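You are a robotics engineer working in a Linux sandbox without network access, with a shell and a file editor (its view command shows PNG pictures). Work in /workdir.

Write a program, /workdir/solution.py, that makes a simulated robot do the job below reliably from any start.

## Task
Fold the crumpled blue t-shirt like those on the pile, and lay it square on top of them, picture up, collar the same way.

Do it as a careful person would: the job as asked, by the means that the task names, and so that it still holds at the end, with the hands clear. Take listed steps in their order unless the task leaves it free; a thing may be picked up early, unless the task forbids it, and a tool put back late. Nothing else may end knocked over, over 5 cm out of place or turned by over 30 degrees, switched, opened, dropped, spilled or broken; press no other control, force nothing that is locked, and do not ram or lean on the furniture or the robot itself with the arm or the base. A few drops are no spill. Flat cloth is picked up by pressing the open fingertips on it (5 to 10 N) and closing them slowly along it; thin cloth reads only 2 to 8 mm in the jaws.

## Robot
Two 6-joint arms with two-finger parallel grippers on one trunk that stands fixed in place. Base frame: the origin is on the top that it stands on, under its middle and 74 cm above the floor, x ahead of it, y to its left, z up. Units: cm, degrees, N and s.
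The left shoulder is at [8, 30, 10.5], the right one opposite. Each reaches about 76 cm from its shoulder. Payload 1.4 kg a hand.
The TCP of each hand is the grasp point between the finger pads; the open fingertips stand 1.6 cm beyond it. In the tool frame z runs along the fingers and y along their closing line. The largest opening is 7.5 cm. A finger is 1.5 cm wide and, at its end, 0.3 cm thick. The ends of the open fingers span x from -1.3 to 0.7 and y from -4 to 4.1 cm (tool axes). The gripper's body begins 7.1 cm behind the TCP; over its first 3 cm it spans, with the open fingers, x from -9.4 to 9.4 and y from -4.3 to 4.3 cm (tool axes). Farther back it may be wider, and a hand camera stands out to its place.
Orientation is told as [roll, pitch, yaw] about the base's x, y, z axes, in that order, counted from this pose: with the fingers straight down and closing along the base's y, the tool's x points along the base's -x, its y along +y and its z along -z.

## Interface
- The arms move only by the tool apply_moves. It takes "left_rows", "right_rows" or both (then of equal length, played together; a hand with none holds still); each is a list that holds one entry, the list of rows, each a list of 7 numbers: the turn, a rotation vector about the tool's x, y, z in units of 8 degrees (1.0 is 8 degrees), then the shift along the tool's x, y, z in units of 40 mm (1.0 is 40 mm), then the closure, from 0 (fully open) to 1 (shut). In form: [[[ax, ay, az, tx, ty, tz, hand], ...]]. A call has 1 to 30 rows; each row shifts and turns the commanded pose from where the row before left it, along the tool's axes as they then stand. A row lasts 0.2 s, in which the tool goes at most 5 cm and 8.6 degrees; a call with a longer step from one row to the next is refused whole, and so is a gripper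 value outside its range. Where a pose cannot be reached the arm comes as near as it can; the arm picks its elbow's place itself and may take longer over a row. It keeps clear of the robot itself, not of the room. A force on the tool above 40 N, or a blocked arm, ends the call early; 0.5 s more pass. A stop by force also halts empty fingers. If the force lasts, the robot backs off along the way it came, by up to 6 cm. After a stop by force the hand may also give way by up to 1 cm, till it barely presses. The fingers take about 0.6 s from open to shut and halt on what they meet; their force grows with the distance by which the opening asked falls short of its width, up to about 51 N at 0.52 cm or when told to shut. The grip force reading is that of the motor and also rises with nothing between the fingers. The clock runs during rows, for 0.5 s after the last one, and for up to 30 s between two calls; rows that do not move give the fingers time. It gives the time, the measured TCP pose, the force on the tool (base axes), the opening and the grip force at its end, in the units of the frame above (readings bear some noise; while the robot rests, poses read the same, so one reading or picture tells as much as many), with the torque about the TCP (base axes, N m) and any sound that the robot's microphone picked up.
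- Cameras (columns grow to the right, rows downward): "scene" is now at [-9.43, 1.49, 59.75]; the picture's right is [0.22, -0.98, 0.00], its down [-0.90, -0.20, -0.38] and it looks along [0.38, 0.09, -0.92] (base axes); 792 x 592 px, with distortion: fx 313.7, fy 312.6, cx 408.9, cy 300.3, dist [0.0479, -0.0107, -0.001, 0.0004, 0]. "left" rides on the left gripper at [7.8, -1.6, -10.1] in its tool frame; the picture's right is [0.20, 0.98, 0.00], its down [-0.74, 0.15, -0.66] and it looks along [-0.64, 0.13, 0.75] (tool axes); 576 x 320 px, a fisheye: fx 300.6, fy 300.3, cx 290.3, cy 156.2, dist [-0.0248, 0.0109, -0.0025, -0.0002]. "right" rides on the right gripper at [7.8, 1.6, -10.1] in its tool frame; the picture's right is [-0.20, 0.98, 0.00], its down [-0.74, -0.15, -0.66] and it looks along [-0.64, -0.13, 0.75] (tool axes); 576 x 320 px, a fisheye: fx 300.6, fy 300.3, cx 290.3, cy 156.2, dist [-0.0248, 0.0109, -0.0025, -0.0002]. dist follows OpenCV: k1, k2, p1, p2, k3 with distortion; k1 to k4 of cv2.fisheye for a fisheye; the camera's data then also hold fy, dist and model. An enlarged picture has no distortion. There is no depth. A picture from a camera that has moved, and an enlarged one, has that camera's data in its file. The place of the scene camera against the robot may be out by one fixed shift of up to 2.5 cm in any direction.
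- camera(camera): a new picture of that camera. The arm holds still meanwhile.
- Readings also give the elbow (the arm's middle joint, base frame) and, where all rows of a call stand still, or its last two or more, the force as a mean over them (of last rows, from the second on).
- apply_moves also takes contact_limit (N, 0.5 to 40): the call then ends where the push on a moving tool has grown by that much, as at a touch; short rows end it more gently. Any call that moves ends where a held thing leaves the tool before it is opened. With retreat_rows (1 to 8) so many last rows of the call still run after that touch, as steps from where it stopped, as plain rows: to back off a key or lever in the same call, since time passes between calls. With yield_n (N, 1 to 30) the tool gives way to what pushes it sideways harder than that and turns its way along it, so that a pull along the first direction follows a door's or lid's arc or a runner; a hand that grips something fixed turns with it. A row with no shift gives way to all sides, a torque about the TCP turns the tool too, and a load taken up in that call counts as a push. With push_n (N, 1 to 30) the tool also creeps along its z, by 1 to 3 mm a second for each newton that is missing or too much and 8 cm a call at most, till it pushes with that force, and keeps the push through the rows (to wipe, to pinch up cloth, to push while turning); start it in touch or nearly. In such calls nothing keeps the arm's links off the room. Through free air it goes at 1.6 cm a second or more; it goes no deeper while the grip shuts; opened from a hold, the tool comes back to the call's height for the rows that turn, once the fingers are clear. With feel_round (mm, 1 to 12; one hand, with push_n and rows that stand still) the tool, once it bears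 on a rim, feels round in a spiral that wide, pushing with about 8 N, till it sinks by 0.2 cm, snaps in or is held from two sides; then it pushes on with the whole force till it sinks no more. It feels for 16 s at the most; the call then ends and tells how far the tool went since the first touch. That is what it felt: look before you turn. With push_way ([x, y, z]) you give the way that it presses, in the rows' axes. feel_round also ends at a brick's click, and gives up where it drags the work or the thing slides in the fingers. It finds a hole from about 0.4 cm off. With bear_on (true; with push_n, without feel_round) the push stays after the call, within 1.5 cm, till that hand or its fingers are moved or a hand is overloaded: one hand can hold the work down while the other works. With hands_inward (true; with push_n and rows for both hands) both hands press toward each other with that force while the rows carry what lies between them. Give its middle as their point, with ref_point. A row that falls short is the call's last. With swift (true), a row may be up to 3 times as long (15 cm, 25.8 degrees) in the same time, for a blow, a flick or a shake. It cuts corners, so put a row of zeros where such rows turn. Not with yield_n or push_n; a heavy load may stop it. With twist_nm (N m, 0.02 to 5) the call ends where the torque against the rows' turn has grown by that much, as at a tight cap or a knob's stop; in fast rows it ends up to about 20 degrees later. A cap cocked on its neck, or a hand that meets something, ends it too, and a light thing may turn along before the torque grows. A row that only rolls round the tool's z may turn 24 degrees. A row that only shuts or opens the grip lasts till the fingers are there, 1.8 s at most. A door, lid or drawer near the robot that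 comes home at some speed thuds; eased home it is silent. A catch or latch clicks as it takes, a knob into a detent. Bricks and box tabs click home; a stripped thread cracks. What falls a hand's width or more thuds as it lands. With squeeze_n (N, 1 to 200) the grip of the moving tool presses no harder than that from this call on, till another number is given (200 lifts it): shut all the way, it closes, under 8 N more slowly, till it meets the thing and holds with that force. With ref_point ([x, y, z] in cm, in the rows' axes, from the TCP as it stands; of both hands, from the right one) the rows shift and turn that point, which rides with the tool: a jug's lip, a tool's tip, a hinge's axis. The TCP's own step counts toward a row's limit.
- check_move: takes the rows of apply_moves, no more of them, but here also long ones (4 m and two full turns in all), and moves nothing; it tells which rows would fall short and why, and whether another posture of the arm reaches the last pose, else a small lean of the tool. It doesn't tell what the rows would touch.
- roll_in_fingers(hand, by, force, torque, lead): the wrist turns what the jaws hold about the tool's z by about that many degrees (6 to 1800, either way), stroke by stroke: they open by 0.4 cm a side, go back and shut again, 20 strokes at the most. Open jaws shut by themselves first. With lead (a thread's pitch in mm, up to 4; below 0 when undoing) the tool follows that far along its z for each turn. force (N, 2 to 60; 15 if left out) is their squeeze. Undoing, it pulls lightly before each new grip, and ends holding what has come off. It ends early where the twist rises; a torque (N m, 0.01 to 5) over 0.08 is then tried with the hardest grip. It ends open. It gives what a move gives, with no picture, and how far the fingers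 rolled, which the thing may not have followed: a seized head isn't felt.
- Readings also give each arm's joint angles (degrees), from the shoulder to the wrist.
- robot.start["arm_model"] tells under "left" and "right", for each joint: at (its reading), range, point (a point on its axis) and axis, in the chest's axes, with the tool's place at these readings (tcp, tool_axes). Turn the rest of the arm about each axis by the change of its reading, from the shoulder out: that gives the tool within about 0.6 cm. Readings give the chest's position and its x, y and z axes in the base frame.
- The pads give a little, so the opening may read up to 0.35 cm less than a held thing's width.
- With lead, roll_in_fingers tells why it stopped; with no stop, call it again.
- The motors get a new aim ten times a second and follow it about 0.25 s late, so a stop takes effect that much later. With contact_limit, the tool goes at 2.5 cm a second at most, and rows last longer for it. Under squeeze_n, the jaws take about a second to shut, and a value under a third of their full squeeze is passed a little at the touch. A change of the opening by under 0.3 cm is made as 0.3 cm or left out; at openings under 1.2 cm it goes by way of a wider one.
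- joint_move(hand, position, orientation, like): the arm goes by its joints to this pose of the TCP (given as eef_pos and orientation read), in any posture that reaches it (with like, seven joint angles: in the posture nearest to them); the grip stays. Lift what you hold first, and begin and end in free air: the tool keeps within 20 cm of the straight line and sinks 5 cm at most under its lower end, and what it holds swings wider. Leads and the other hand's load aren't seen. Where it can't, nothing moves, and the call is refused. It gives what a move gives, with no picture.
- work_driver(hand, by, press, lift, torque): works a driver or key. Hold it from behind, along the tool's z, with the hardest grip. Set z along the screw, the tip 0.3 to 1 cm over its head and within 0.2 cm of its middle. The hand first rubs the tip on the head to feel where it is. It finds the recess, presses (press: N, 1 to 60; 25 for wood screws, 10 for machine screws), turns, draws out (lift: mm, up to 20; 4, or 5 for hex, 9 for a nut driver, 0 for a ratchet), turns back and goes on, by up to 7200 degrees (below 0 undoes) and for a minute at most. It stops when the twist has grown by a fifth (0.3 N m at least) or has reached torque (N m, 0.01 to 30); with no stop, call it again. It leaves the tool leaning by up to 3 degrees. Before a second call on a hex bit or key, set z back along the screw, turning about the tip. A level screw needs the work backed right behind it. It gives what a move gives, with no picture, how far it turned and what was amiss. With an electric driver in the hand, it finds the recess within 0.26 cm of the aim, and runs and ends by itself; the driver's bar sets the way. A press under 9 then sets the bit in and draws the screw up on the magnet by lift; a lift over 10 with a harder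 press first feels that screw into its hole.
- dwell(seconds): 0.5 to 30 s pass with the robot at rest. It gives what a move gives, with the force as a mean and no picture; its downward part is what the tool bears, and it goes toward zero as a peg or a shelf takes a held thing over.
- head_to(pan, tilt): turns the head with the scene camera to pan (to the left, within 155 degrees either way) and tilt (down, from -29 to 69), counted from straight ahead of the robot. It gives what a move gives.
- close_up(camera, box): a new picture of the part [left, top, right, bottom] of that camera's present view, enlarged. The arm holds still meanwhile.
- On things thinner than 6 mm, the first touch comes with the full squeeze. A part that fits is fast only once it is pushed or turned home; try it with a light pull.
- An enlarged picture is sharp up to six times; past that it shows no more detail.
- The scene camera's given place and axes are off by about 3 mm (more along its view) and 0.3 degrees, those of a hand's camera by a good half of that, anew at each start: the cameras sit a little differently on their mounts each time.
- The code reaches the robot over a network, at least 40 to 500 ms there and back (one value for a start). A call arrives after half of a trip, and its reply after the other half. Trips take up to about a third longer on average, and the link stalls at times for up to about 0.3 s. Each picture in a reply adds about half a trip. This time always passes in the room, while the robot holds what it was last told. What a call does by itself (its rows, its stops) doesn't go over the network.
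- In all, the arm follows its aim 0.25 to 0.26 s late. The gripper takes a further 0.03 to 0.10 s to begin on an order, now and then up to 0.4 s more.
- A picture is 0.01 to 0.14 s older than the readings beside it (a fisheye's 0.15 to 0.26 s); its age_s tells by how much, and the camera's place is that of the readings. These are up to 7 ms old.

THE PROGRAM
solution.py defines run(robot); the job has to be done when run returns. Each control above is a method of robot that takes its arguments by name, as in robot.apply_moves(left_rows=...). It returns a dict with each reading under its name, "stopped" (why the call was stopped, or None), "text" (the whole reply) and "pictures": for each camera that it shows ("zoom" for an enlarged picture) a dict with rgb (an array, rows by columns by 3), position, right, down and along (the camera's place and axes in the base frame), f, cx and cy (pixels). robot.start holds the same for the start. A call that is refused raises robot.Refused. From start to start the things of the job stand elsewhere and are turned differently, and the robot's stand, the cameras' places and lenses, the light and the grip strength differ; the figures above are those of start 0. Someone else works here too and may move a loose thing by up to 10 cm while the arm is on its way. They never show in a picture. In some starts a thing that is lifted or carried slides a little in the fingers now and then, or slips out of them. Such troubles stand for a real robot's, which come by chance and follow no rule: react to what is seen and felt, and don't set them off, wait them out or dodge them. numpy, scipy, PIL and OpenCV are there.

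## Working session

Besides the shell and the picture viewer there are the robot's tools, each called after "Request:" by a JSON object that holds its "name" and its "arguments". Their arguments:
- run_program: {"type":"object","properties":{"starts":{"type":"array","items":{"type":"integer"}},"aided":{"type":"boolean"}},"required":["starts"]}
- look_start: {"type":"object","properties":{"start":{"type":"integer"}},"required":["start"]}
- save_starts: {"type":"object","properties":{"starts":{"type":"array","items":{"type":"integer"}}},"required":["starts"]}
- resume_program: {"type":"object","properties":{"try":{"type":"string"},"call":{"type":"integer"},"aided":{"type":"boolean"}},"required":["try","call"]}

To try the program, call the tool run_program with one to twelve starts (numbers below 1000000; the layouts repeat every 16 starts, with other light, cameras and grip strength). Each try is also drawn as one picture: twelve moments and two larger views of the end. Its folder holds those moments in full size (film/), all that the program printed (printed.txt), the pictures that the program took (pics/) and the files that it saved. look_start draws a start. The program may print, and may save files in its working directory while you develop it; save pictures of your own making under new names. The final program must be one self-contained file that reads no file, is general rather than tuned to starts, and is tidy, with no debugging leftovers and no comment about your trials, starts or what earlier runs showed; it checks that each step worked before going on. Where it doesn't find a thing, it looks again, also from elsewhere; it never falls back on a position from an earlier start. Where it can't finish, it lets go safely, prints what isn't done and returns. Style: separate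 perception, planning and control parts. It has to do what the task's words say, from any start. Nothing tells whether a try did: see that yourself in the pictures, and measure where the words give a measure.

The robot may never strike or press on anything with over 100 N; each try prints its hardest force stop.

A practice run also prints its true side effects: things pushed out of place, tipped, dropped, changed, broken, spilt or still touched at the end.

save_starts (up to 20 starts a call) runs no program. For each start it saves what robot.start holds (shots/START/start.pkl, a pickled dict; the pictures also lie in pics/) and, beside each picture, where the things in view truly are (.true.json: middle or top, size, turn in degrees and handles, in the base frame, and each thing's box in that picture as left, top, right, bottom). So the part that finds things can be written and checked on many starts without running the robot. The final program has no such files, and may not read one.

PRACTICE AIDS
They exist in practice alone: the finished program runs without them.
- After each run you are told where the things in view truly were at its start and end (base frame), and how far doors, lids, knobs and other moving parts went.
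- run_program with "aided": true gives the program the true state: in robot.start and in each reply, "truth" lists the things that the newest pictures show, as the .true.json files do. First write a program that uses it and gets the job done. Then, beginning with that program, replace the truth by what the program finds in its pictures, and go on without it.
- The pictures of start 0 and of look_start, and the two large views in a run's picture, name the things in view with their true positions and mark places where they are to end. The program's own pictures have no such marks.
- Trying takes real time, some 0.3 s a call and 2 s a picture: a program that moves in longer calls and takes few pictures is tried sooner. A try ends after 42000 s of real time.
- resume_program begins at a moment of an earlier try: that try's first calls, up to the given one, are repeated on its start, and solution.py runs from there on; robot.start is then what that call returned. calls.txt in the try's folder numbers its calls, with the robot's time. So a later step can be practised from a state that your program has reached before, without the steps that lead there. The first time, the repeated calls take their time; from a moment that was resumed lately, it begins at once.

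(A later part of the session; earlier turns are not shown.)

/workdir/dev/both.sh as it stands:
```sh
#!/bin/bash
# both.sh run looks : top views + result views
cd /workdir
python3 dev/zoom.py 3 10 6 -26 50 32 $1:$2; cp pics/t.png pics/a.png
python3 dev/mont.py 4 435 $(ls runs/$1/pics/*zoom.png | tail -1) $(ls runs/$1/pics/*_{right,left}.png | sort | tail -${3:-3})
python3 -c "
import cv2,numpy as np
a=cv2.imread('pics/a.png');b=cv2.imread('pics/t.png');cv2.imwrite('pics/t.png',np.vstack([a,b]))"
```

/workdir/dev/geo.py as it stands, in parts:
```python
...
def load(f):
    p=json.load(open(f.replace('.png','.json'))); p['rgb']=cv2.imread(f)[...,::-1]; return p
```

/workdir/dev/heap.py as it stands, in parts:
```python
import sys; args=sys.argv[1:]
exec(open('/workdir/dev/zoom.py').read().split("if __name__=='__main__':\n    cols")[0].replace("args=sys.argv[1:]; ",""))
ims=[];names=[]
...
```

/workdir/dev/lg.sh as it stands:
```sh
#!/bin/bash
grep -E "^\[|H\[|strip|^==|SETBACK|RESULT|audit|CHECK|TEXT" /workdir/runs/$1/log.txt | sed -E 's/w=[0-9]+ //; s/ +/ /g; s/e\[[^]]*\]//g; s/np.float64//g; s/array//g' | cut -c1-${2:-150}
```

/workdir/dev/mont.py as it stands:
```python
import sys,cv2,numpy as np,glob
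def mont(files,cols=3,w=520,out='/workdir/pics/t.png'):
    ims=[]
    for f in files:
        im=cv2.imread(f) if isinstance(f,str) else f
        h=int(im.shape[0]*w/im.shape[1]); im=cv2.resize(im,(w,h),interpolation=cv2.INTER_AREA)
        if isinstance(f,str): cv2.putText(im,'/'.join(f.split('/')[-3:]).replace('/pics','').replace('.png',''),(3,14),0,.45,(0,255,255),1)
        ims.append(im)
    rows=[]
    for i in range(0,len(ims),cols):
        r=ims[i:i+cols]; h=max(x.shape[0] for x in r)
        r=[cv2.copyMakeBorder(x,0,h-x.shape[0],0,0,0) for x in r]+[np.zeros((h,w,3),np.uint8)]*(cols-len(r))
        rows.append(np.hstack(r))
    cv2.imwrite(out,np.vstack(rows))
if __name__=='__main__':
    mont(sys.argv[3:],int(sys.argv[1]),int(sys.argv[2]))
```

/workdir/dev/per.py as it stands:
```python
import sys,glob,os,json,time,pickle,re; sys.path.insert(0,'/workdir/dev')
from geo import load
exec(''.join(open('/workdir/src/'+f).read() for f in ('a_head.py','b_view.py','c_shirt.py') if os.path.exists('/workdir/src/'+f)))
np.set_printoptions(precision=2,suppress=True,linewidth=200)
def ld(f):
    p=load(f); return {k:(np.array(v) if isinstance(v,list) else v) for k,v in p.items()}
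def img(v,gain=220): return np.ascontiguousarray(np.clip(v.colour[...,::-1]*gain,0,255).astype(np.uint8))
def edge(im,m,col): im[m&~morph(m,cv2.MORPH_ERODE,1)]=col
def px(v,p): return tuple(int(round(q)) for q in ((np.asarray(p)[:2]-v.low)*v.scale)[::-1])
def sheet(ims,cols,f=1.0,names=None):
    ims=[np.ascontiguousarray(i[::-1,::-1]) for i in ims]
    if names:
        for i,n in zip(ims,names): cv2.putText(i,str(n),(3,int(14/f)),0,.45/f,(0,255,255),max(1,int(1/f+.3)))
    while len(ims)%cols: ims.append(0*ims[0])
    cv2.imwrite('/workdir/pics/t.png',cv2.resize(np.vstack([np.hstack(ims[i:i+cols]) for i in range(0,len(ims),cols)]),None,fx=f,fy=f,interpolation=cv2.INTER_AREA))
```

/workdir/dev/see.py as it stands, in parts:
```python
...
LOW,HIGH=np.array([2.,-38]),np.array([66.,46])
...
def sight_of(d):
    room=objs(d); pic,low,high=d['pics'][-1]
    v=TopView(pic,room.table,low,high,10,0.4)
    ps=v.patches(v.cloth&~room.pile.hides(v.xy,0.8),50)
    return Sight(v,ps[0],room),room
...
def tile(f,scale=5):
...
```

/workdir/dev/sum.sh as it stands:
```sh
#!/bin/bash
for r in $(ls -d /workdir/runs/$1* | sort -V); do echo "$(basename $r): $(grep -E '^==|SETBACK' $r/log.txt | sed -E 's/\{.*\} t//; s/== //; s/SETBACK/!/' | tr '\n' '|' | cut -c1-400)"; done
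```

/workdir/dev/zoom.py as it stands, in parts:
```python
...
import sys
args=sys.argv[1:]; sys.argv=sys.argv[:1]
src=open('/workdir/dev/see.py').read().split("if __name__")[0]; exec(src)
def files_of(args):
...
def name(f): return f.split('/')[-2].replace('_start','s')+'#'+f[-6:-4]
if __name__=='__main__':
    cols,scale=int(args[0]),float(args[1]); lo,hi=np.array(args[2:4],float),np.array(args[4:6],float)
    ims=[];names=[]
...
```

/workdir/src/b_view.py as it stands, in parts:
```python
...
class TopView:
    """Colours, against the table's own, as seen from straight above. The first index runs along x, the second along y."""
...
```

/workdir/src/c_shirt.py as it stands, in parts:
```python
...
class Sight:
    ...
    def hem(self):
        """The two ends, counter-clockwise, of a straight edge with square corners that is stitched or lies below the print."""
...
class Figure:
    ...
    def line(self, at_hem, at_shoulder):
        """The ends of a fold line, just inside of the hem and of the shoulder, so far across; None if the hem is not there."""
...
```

```bash
cd /workdir && ls runs | sed 's/_start.*//' | uniq -c | tr '\n' ' '; bash dev/sum.sh 030; bash dev/sum.sh 026; bash dev/both.sh 034_start4 1,2,3 3; bash dev/lg.sh 034_start4 170 | head -80
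```

```text
      1 002       1 003       2 004       8 005       1 006       1 007       1 008       1 009       1 010       1 011       1 012       1 013       1 014       1 015       1 016       1 017       1 018       1 019       1 020       1 021       1 022       1 023       1 024      12 025      12 026       1 027       1 028       1 029      12 030       1 031       1 032       1 033       1 034 030_start0: 1 loose  4.7|2 tail  27.2|3 apex  52.9|4 apex  84.8|
030_start1: 1 loose  4.0|2 tail  24.0|3 apex  48.0|4 apex  86.4|5 hem  121.6|6 sides  151.1|7 strip  174.7|8 done  207.1|
030_start2: 1 loose  4.4|2 tail  25.2|3 apex  51.8|! stopped in row 3 (left hand): the arm was blocked (arm near the other arm); the commanded pose is now the measured one|4 loose  75.1|5 tail  93.0|6 apex  119.3|7 apex  149.8|8 apex  181.7|9 end  206.8|
030_start3: 1 loose  5.4|2 tail  29.2|3 hem  56.2|4 sides  93.2|5 strip  119.3|6 done  151.0|
030_start4: 1 loose  3.9|2 tail  24.3|3 hem  50.4|4 sides  79.9|5 strip  107.9|6 done  135.0|
030_start5: 1 loose  4.0|2 tail  24.3|3 apex  46.7|4 apex  80.0|5 apex  108.1|6 apex  141.8|7 apex  176.9|8 end  205.6|
030_start8: 1 loose  5.0|2 tail  29.9|3 apex  62.1|4 apex  97.9|5 apex  134.6|6 apex  175.8|7 end  218.1|
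030_start9: 1 loose  4.2|2 tail  26.1|3 apex  50.2|4 hem  82.2|5 sides  113.0|6 strip  136.5|7 done  169.4|
030_start10: 1 loose  4.2|2 tail  24.4|3 apex  48.9|4 apex  76.3|5 hem  113.7|6 sides  142.1|7 strip  165.1|! stopped in row 21 (right hand): the arm was blocked (hand on the other arm); the commanded pose is now the measured one|8 end  194.6|
030_start11: 1 loose  5.6|2 tail  33.0|3 apex  63.9|4 hem  102.8|5 sides  137.7|6 strip  166.6|7 done  207.1|
030_start12: 1 loose  4.4|! the fingers caught too many layers|2 loose  24.6|3 tail  43.3|4 hem  66.3|5 sides  97.0|6 strip  121.0|7 done  154.6|
030_start14: 1 loose  4.5|2 tail  24.5|3 apex  52.0|4 hem  83.7|5 sides  112.5|6 strip  136.9|7 done  170.4|
026_start0: 1 loose  2.5|2 tail  25.3|3 hem  53.5|4 hem  85.3|5 loose  117.6|6 tail  136.4|7 end  163.0|
026_start1: 1 loose  2.5|2 tail  23.1|3 hem  46.6|4 sides  75.8|5 loose  98.9|6 tail  116.8|7 end  145.4|
026_start2: 1 loose  2.6|2 tail  22.9|3 hem  44.2|4 sides  76.8|! a pose was out of reach|5 strip  101.6|
026_start3: 1 loose  3.1|2 tail  26.8|3 hem  51.2|4 loose  87.8|5 tail  107.4|6 end  132.7|
026_start4: 1 loose  2.4|2 tail  22.8|3 hem  46.5|4 hem  80.4|! the left hand holds nothing|5 hem  94.9|! the left hand holds nothing|6 loose  109.3|7 tail  127.0|8 end  149.2|
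026_start5: 1 loose  2.3|2 tail  23.1|3 hem  51.0|4 sides  80.0|5 strip  107.2|
026_start6: 1 loose  3.2|2 tail  28.6|3 hem  55.5|4 sides  89.3|5 strip  121.4|
026_start7: 1 loose  2.4|2 tail  24.1|3 hem  47.0|4 sides  76.2|5 strip  100.3|
026_start8: 1 loose  2.9|2 tail  27.6|3 hem  57.2|4 loose  90.2|5 tail  110.2|6 end  135.8|
026_start9: 1 loose  2.5|2 tail  24.2|3 apex  47.4|4 hem  74.5|5 sides  103.7|6 strip  127.3|
026_start10: 1 loose  2.6|2 tail  23.1|3 hem  49.1|4 sides  84.0|5 strip  111.5|
026_start12: 1 loose  2.7|2 tail  23.6|3 hem  50.4|4 hem  84.7|! the right hand holds nothing|5 hem  97.6|! the right hand holds nothing|6 hem  110.7|! the left hand holds nothing|7 hem  123.8|! the left hand holds nothing|8 end  149.4|
[park>move] t=80.8 | l [25.6 29.1 20.1]  a[ 0 20 0] F-0.7 w4.08 | r [ 25.4 -29.2 20.2]  a[ 0 20 0] F-0.7 w3.96 
 H[[19.7,-19.3,0.7],[38.2,-11.9,-13.1]] S[[48.3,10.0,4.3],[15.7,14.9,1.3]] N[35.9,21.7,0.7] open 0.72 top 5.5
[run>survey] t=81.5 | l [25.6 29.1 20.1]  a[ 0 20 0] F-0.9 w4.08 | r [ 25.4 -29.2 20.3]  a[ 0 20 0] F-0.6 w3.96 
 H[[19.7,-19.3,0.7],[38.2,-11.9,-13.1]] S[[48.3,10.0,4.3],[15.7,14.9,1.3]] N[35.9,21.7,0.7] open 0.72 top 5.5
[run>survey] t=82.3 | l [25.6 29.1 20.1]  a[ 0 20 0] F-1.7 w4.08 | r [ 25.3 -29.2 20.3]  a[ 0 20 0] F0.7 w3.96 
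 H[[19.7,-19.3,0.7],[38.2,-11.9,-13.1]] S[[48.3,10.0,4.3],[15.7,14.9,1.3]] N[35.9,21.7,0.7] open 0.72 top 5.5
== 1 tuck {'right': (([ 25.1, -18.2]), ([78.5, 0. , 0. ])), 'left': (([26.1, 18.5]), ([-108.5, 0. , 0. ]))} t 82.3
[press_and_close>move] t=89.2 | l [26.1 18.3 2.8]  a[-108 0 0] F2.0 w4.08 | r [ 25.1 -18. 2.9]  a[79 0 0] F1.1 w3.96 
 H[[19.7,-19.3,0.7],[38.2,-11.9,-13.1]] S[[48.3,10.0,4.3],[15.7,14.9,1.3]] N[35.9,21.7,0.7] open 0.72 top 5.5
[pinch>press_and_close] t=91.9 | l [26.1 18.5 0.2]  a[-108 0 0] F8.2 w0.32 | r [ 25.1 -18.2 0.2]  a[79 0 0] F9.1 w0.32 
 H[[21.0,-20.0,0.4],[37.3,-13.6,-11.8]] S[[48.0,9.9,4.1],[15.7,15.1,1.2]] N[35.1,21.5,0.8] open 0.7 top 5.5
[tuck>move] t=97.0 | l [46.7 20.2 32.6]  a[-114 -7 35] F-3.0 w0.32 | r [ 44.8 -16. 32.7]  a[ 79 8 -41] F-2.7 w0.3 
 H[[44.1,-17.9,27.9],[43.8,-18.1,13.0]] S[[46.2,12.8,2.9],[44.0,16.3,20.7]] N[51.0,20.4,26.9] open 0.19 top 35.1
[tuck>move] t=103.5 | l [18. 22. 1.3]  a[-106 -8 8] F0.7 w0.32 | r [ 15.9 -14.5 1.4]  a[ 76 -3 -20] F0.2 w0.3 
 H[[19.6,-16.5,1.5],[35.1,-18.1,-1.6]] S[[46.0,13.3,1.4],[25.4,18.3,0.7]] N[26.4,24.8,0.2] open 0.68 top 4.6
[let_go>release] t=104.9 | l [17.6 22.6 1.3]  a[-106 -8 8] F-1.5 w3.52 | r [ 15.8 -14.8 1.4]  a[ 76 -3 -20] F-0.7 w3.5 
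 H[[19.9,-16.7,1.2],[35.1,-18.0,-1.8]] S[[46.0,13.3,1.4],[25.6,18.3,0.8]] N[26.6,24.9,0.2] open 0.69 top 4.6
[park>move] t=109.3 | l [25.3 29. 20.2]  a[ 0 20 0] F-0.5 w4.12 | r [ 25.3 -29.1 20.3]  a[ 0 20 0] F-2.4 w4.1 
 H[[19.9,-16.7,1.2],[35.1,-18.0,-1.8]] S[[46.0,13.3,1.4],[25.6,18.3,0.8]] N[26.6,24.9,0.2] open 0.69 top 4.6
== 2 tuck {'right': (([ 32.2, -15.6]), ([103.9, 0. , 0. ])), 'left': (([32.9, 22.3]), ([-91.1, 0. , 0. ]))} t 109.3
[press_and_close>move] t=113.9 | l [33.1 22.1 2.8]  a[-91 0 0] F1.1 w4.12 | r [ 32.1 -15.3 2.9]  a[104 0 0] F1.5 w4.1 
 H[[19.9,-16.7,1.2],[35.1,-18.0,-1.8]] S[[46.0,13.3,1.4],[25.6,18.3,0.8]] N[26.6,24.9,0.2] open 0.69 top 4.6
[pinch>press_and_close] t=116.6 | l [32.7 22.4 0.1]  a[-91 0 0] F9.3 w0.32 | r [ 32.2 -15.6 0.2]  a[104 0 0] F6.5 w0.2 
 H[[21.1,-16.9,0.6],[34.5,-18.0,-1.4]] S[[46.1,13.1,1.4],[26.8,18.1,0.6]] N[28.1,24.7,0.2] open 0.67 top 3.4
[tuck>move] t=119.8 | l [18.9 22.3 15.6]  a[-89 9 7] F0.2 w0.32 | r [ 18.5 -15. 15.3]  a[103 5 -2] F1.2 w0.2 
 H[[21.5,-16.7,0.4],[20.0,-17.4,12.7]] S[[25.0,13.6,1.8],[26.6,18.2,0.7]] N[16.9,23.9,11.4] open 0.25 top 17.3
[tuck>move] t=123.5 | l [34.2 22.4 1.1]  a[-91 0 -10] F-0.2 w0.32 | r [ 33.6 -15.7 1.3]  a[104 0 10] F-0.3 w0.2 
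 H[[21.5,-16.7,0.4],[31.8,-18.2,0.8]] S[[25.2,14.0,0.7],[27.6,18.1,0.3]] N[29.8,24.4,0.2] open 0.52 top 3.3
[let_go>release] t=124.9 | l [34.3 22.3 1.4]  a[-91 0 -10] F0.0 w3.52 | r [ 33.5 -15.8 1.3]  a[104 0 10] F-0.5 w3.5 
 H[[21.5,-16.7,0.4],[31.7,-18.4,0.2]] S[[25.2,14.0,0.7],[27.6,18.1,0.3]] N[29.5,24.6,0.2] open 0.52 top 3.3
[park>move] t=129.6 | l [25.9 28.9 20.5]  a[ 0 20 0] F0.0 w4.12 | r [ 25.5 -28.9 20.1]  a[ 0 20 0] F-1.2 w4.1 
 H[[21.5,-16.7,0.4],[31.7,-18.4,0.2]] S[[25.2,14.0,0.7],[27.6,18.1,0.3]] N[29.5,24.6,0.2] open 0.52 top 3.3
 strip [-10.2 7.8 -26.7 16.8 1.7]
== 3 strip {'right': (([18.9, 2.8]), ([-2.8, 42. , 0. ])), 'left': (([32.4, 2.2]), ([ -2.8, -10. , 0. ]))} t 129.6
[press_and_close>move] t=134.2 | l [32.7 2.1 2.9]  a[-3 -9 0] F0.2 w7.1 | r [19.1 2.8 3.1]  a[-8 40 0] F1.0 w7.1 
 H[[21.5,-16.7,0.4],[31.7,-18.4,0.2]] S[[25.2,14.0,0.7],[27.6,18.1,0.3]] N[29.5,24.6,0.2] open 0.52 top 3.3
[pinch>press_and_close] t=136.9 | l [32.3 2.5 0.5]  a[ -3 -10 0] F6.5 w0.44 | r [19.7 3.6 1.1]  a[-8 40 0] F7.9 w0.64 
 H[[20.5,-13.1,0.4],[32.5,-14.8,0.2]] S[[25.3,12.7,0.7],[27.9,16.9,0.3]] N[29.6,22.4,0.2] open 0.47 top 3.9
[stack>move] t=140.2 | l [32.5 2.3 21. ]  a[ 6 -3 -28] F-2.6 w0.38 | r [18.9 3. 21.2]  a[ 5 45 2] F-1.3 w0.62 
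 H[[19.5,3.1,2.9],[32.6,-1.2,3.1]] S[[24.3,3.6,6.4],[24.3,2.2,6.1]] N[26.2,7.4,1.1] open 0.14 top 23.6
[stack>move] t=145.3 | l [42.1 38.3 25.9]  a[ 58 0 -39] F-0.6 w0.36 | r [32.6 27.4 26.5]  a[53 62 17] F-0.1 w0.6 
 H[[34.5,29.8,8.0],[44.3,37.5,8.4]] S[[36.4,33.5,11.0],[38.0,32.2,12.1]] N[32.9,35.2,6.5] open 0.13 top 28.9
[stack>move] t=150.0 | l [58. 25.1 8.1]  a[ 53 -4 -20] F-1.5 w0.36 | r [47.6 14.9 6.6]  a[48 42 0] F2.2 w0.6 
 H[[36.5,25.7,4.4],[49.3,36.7,4.3]] S[[42.6,29.8,4.6],[41.4,28.0,4.6]] N[39.3,34.3,4.1] open 0.29 top 10.8
[stack>release] t=152.7 | l [57.9 25. 7.8]  a[ 53 -4 -20] F0.3 w2.96 | r [47.8 14.6 6.4]  a[48 42 0] F-0.1 w3.0 
 H[[36.5,25.7,4.3],[49.3,36.7,4.3]] S[[42.5,29.8,4.5],[41.4,28.0,4.5]] N[39.1,34.3,4.0] open 0.31 top 9.1
[stack>move] t=154.7 | l [61.6 21.6 8.8]  a[ 56 0 -26] F-0.8 w2.96 | r [51.5 10.8 7.2]  a[49 43 -1] F0.8 w3.0 
 H[[36.6,25.6,4.3],[49.3,36.7,4.3]] S[[42.6,29.7,4.6],[41.4,28.0,4.6]] N[39.2,34.1,4.2] open 0.32 top 8.4
[park>move] t=158.5 | l [25.9 29.1 20.5]  a[ 0 20 0] F1.1 w3.96 | r [ 25.4 -29.2 20.2]  a[ 0 20 0] F-2.0 w4.0 
 H[[36.6,25.6,4.3],[49.3,36.7,4.3]] S[[42.6,29.7,4.6],[41.4,28.0,4.6]] N[39.2,34.1,4.2] open 0.32 top 8.3
== 4 done {} t 158.5
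RESULT corners [[9.649353216310399, 9.399154288805333], [-10.581602437910751, 8.380118805155618], [-8.695509545302718, -10.125087316378222], [9.969424467482298, -10.65446
[inspect>move] t=162.2 | l [25.9 29.1 20.5]  a[ 0 20 0] F1.3 w3.96 | r [36.4 7.6 9.4]  a[48 35 0] F0.3 w7.4 
 H[[36.6,25.6,4.3],[49.3,36.7,4.3]] S[[42.6,29.7,4.6],[41.4,28.0,4.6]] N[39.2,34.1,4.2] open 0.32 top 8.3
[inspect>move] t=165.7 | l [25.9 29.1 20.5]  a[ 0 20 0] F0.4 w3.96 | r [58.6 5.9 12.3]  a[102 34 -31] F0.8 w7.4 
 H[[36.6,25.6,4.3],[49.3,36.7,4.3]] S[[42.6,29.7,4.6],[41.4,28.0,4.6]] N[39.2,34.1,4.2] open 0.32 top 8.3
[park>move] t=170.4 | l [25.9 29.1 20.5]  a[ 0 20 0] F0.0 w3.96 | r [ 25.8 -29. 20.7]  a[ 0 20 0] F1.0 w4.0 
 H[[36.6,25.6,4.3],[49.3,36.7,4.3]] S[[42.6,29.7,4.6],[41.4,28.0,4.6]] N[39.2,34.1,4.2] open 0.32 top 8.3
[inspect>move] t=172.4 | l [30.8 36.2 10.3]  a[-37 25 0] F-0.5 w7.32 | r [ 25.8 -29.1 20.6]  a[ 0 20 0] F1.6 w4.0 
 H[[36.6,25.6,4.3],[49.3,36.7,4.3]] S[[42.6,29.7,4.6],[41.4,28.0,4.6]] N[39.2,34.1,4.2] open 0.32 top 8.3
[park>move] t=175.3 | l [25.5 29.2 20.1]  a[ 0 20 0] F-1.2 w4.02 | r [ 25.7 -29.1 20.6]  a[ 0 20 0] F0.5 w4.0 
 H[[36.6,25.6,4.3],[49.3,36.7,4.3]] S[[42.6,29.7,4.6],[41.4,28.0,4.6]] N[39.2,34.1,4.2] open 0.32 top 8.3
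```

View /workdir/pics/t.png

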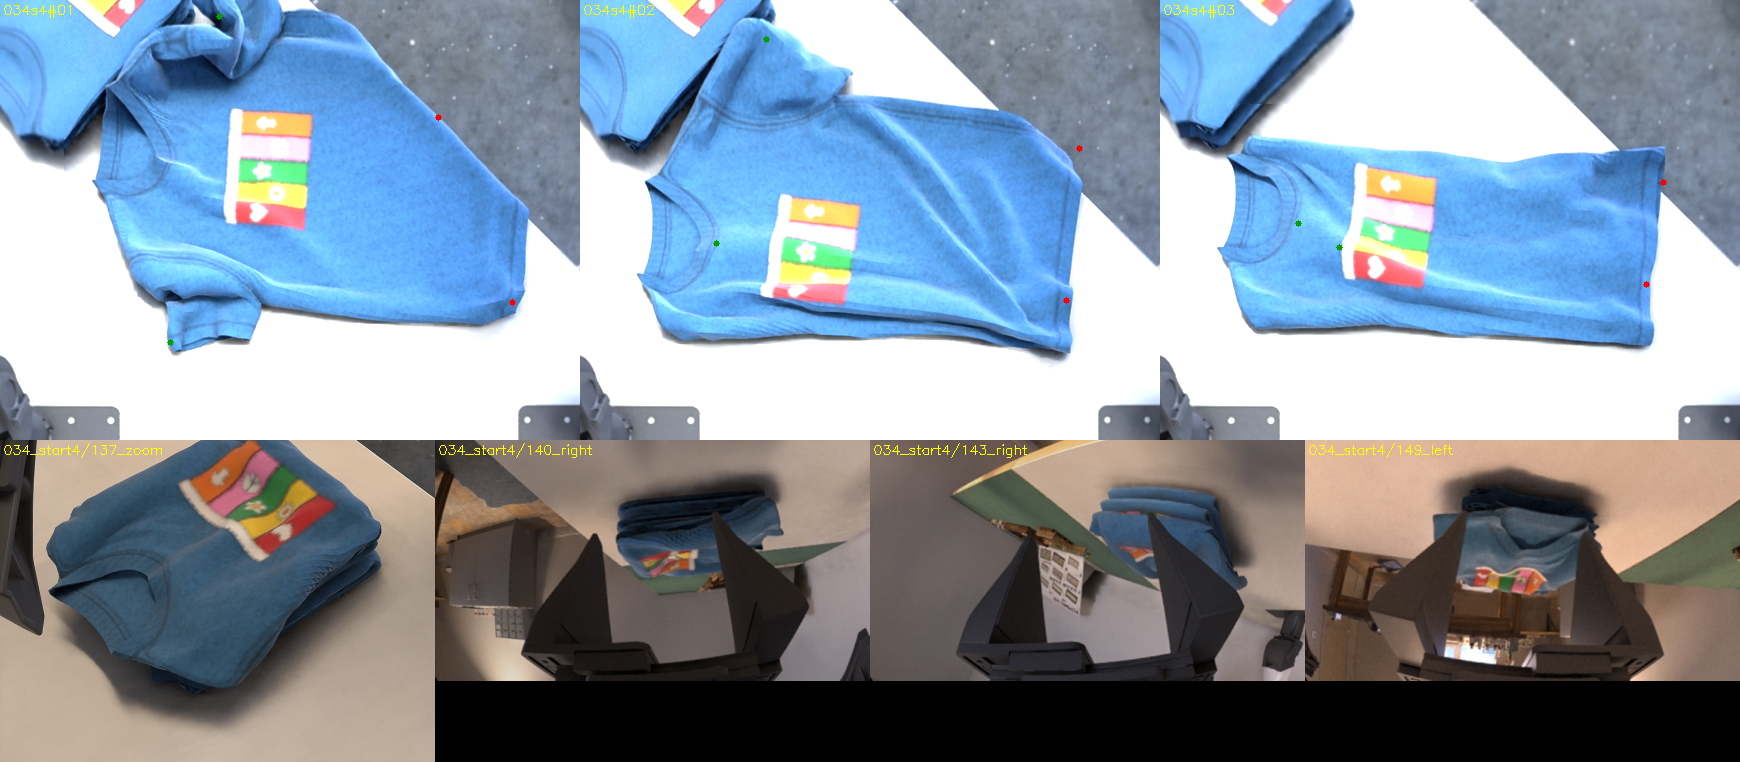

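```bash
cd /workdir && python3 dev/see.py 6 3.6 '026_start*:2' '030_start*:2' && ls src_0* -d; diff <(sed -n '/def trail/,/def lane/p' src/d_steps.py) <(grep -A14 'def trail' runs/026_start0/solution.py 2>/dev/null); ls runs/026_start0
```

```text
src_026
src_030
1c1
<     def trail(self, side, xy):
---
>     def trail(self, xy):
3,7c3,7
<         sign = 1 if side == "right" else -1
<         lane = min(np.arange(19.0, 26.0), key=lambda x: self.crowding(np.array([[x + 9, 19 * sign], [x, -21 * sign]]), 4, 1) + (x - 24) ** 2 / 20)
<         way = [goal((lane + dx, sign * y), z, (sign * 60, 30, 0))
<                for dx, y, z in ((0, 8, 38.5), (0, 18.5, 51.5), (0, 18.5, 43.5), (-1, -15.5, 6.5), (-1, -19.5, 2.1))]
<         return {side: [goal(xy, 13.5)] + way[:2]}, {side: way[2:]}
---
>         lane = min(np.arange(19.0, 26.0), key=lambda x: self.crowding(np.array([[x + 9, 19], [x, -21]]), 4, 1) + (x - 24) ** 2 / 20)
>         attitude = (60, 30, 0)
>         hang = [goal(xy, 15), goal((lane, 8), 40, attitude), goal((lane, 18), 53, attitude)]
>         lay = [goal((lane, 18), 45, attitude), goal((lane - 1, -16), 8, attitude), goal((lane - 1, -20), 3.5, attitude)]
>         return {"right": hang}, {"right": lay}
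9a10,15
>         """Where along y the hem of a hanging shirt has the most room in front of the robot."""
>         return min(np.arange(-6.0, 8.0, 0.5), key=lambda y: self.crowding(np.array([[30.5, y - 16], [30.5, y + 16]]), 6, 4) + y * y / 20)
> 
>     def hang(self, places):
>         """Both hands lift the shirt clear of the table."""
>         span, middle = norm(places["left"] - places["right"]), (places["left"] + places["right"]) / 2
calls.txt
film
film.png
log.txt
look01.pkl
look02.pkl
look03.pkl
look04.pkl
look05.pkl
look06.pkl
look07.pkl
marks.txt
pics
printed.txt
solution.py
states.txt
```

View /workdir/pics/t.png

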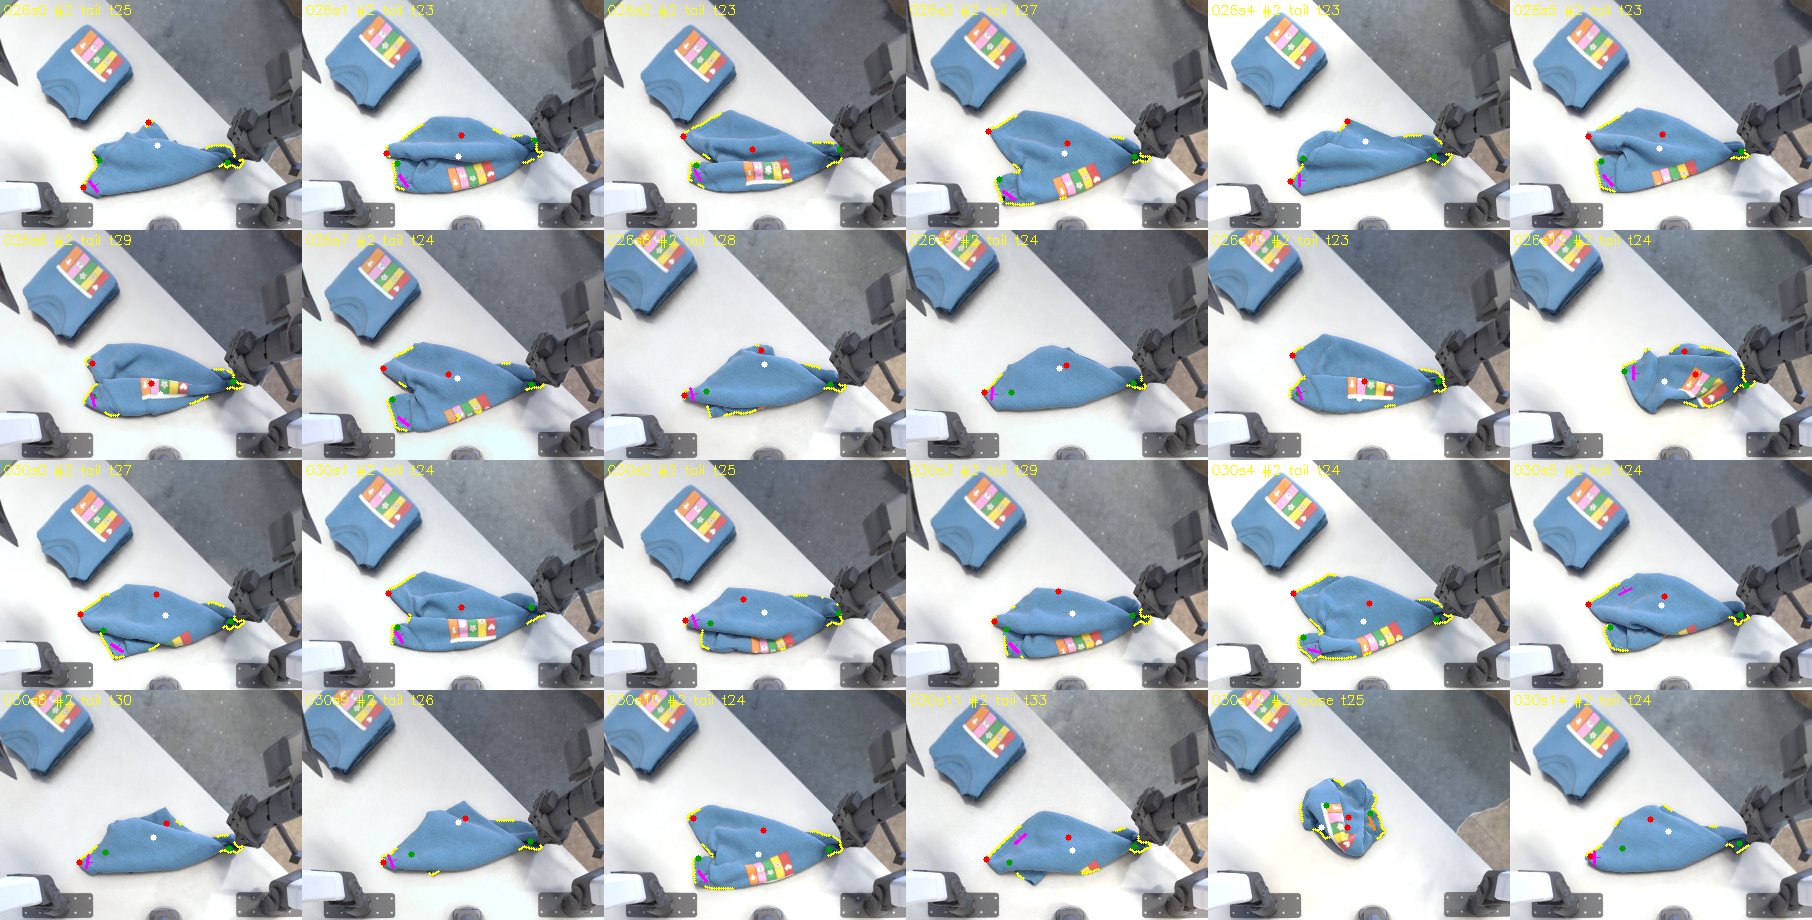

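```bash
cd /workdir && cat > dev/hemnow.py <<'E'
import sys
args=sys.argv[1:]; sys.argv=sys.argv[:1]
exec(open('/workdir/dev/zoom.py').read().split("if __name__=='__main__':\n    cols")[0].replace("args=sys.argv[1:]; sys.argv=sys.argv[:1]",""))
ims=[];names=[]
for f in files_of(args[2:]):
    im,lab=tile(f,float(args[1])); d=pickle.load(open(f,'rb')); s,room=sight_of(d); h=s.hem()
    if h is not None:
        v=TopView(d['pics'][0][0],room.table,LOW,HIGH,float(args[1]),0.4); cv2.line(im,px(v,h[0]),px(v,h[1]),(0,255,0),2)
    ims.append(im); names.append(lab)
sheet(ims,int(args[0]),1.0,names)
E
python3 dev/hemnow.py 6 3.6 '030_start*:3' '030_start*:4'
```

```text
(no output)
```

View /workdir/pics/t.png

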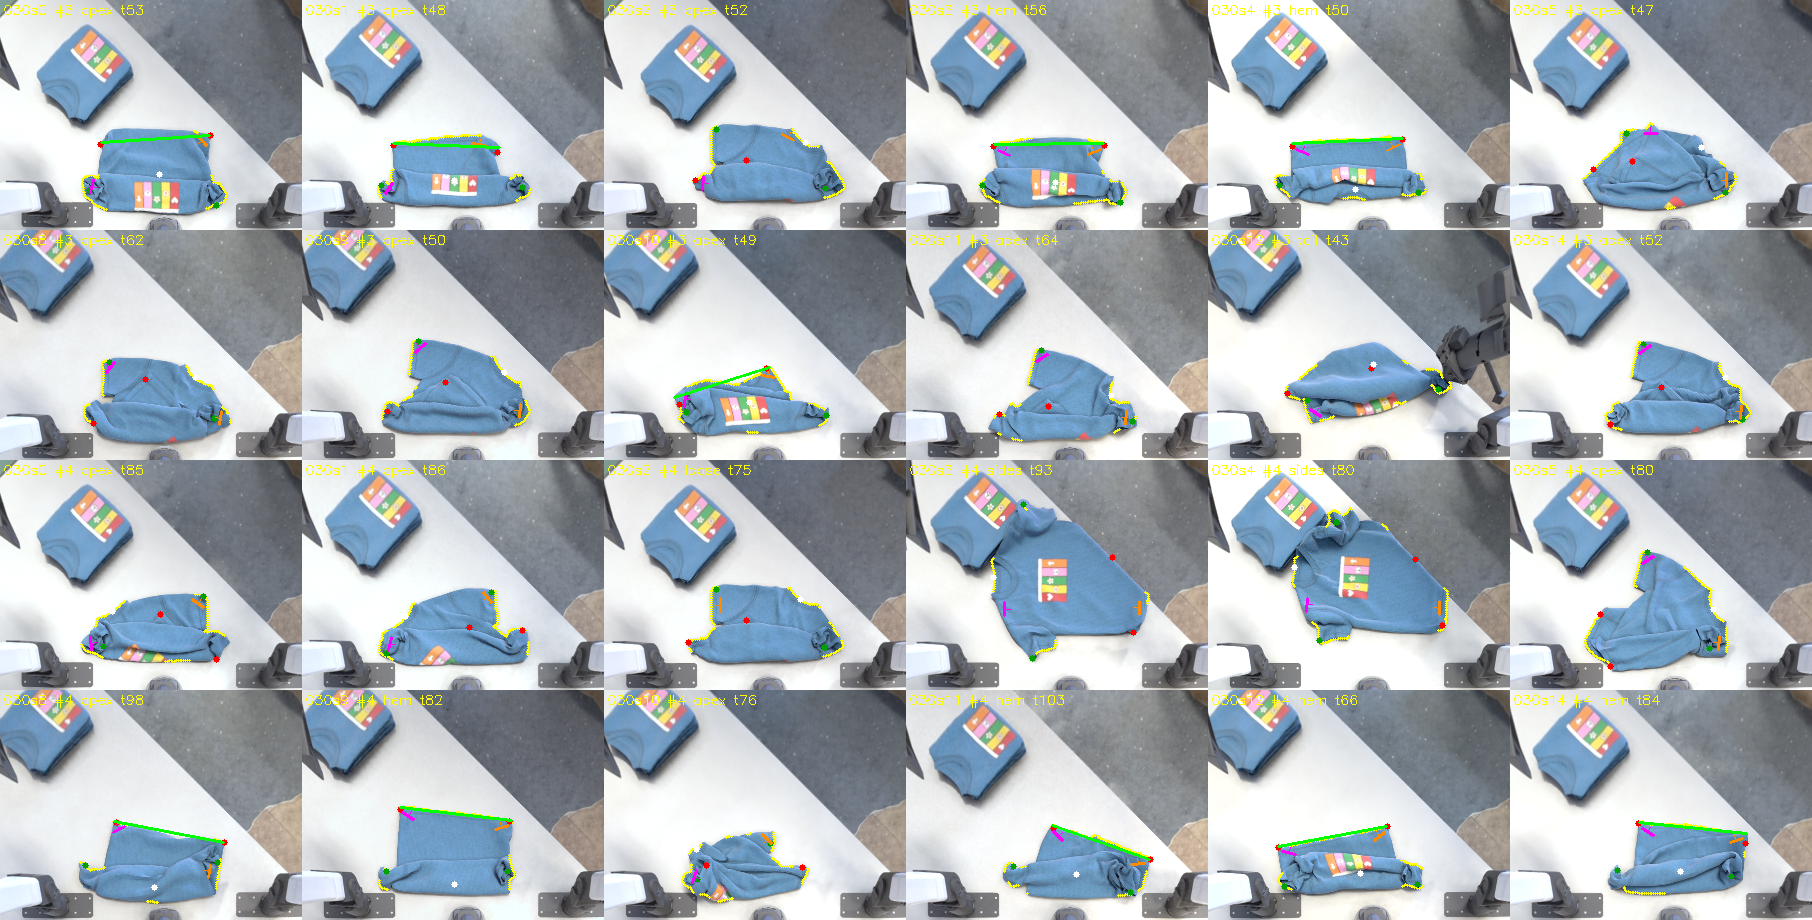

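```bash
cd /workdir && grep -h RESULT runs/034_start4/log.txt | cut -c1-1200; cat runs/034_start4/printed.txt | head -20; python3 -c "
import json
d=json.load(open('shots/4/pics/000_scene.true.json'))
print(json.dumps(d)[:2500])"; python3 dev/zoom.py 6 6.5 8 -26 52 32 '030_start[3,4]:4' '030_start1:6' '030_start9:5' '030_start10:6' '030_start11:5' '030_start12:5' '030_start14:5' '026_start[2,5,6,7]:4'
```

```text
RESULT corners [[9.649353216310399, 9.399154288805333], [-10.581602437910751, 8.380118805155618], [-8.695509545302718, -10.125087316378222], [9.969424467482298, -10.654462701507743]] top 8.3 {'name': 'blue t-shirt', 'centre': [47.2, 24.5, 5.6], 'corners': [[45.8, 38.5, 6.4], [33.0, 22.8, 4.1], [48.0, 11.8, 5.1], [60.9, 25.3, 4.9]], 'top_z': 8.3, 'own_corners': [[36.6, 25.6, 4.3], [49.3, 36.7, 4.3], [42.6, 29.7, 4.6], [41.4, 28.0, 4.6]], 'lies_open': 0.32, 'neck': [39.2, 34.1, 4.2]}
{"time_s": 0.0, "things": [{"name": "blue t-shirt", "centre": [17.6, -1.0, 2.4], "corners": [[15.6, 10.6, 0.2], [8.6, -9.2, 2.7], [17.7, -13.9, 1.2], [26.5, 5.0, 1.2]], "top_z": 6.8, "own_corners": [[16.1, -3.6, 0.1], [18.5, -2.9, 0.1], [19.4, 4.2, 0.1], [22.3, -7.8, 0.7]], "lies_open": 0.24, "neck": [13.3, 3.2, 1.0], "box": [313, 220, 463, 335]}, {"name": "folded blue t-shirt", "centre": [46.2, 25.2, 3.1], "size": [18.9, 22.9, 2.1], "yaw": 46.0, "tilt": 0, "foot_top_z": [2.1, 4.2], "box": [138, 97, 288, 218]}, {"name": "folded blue t-shirt", "centre": [46.9, 25.7, 1.0], "size": [18.9, 22.9, 2.1], "yaw": 44.0, "tilt": 0, "foot_top_z": [-0.2, 2.2], "box": [153, 139, 291, 220]}]}
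```

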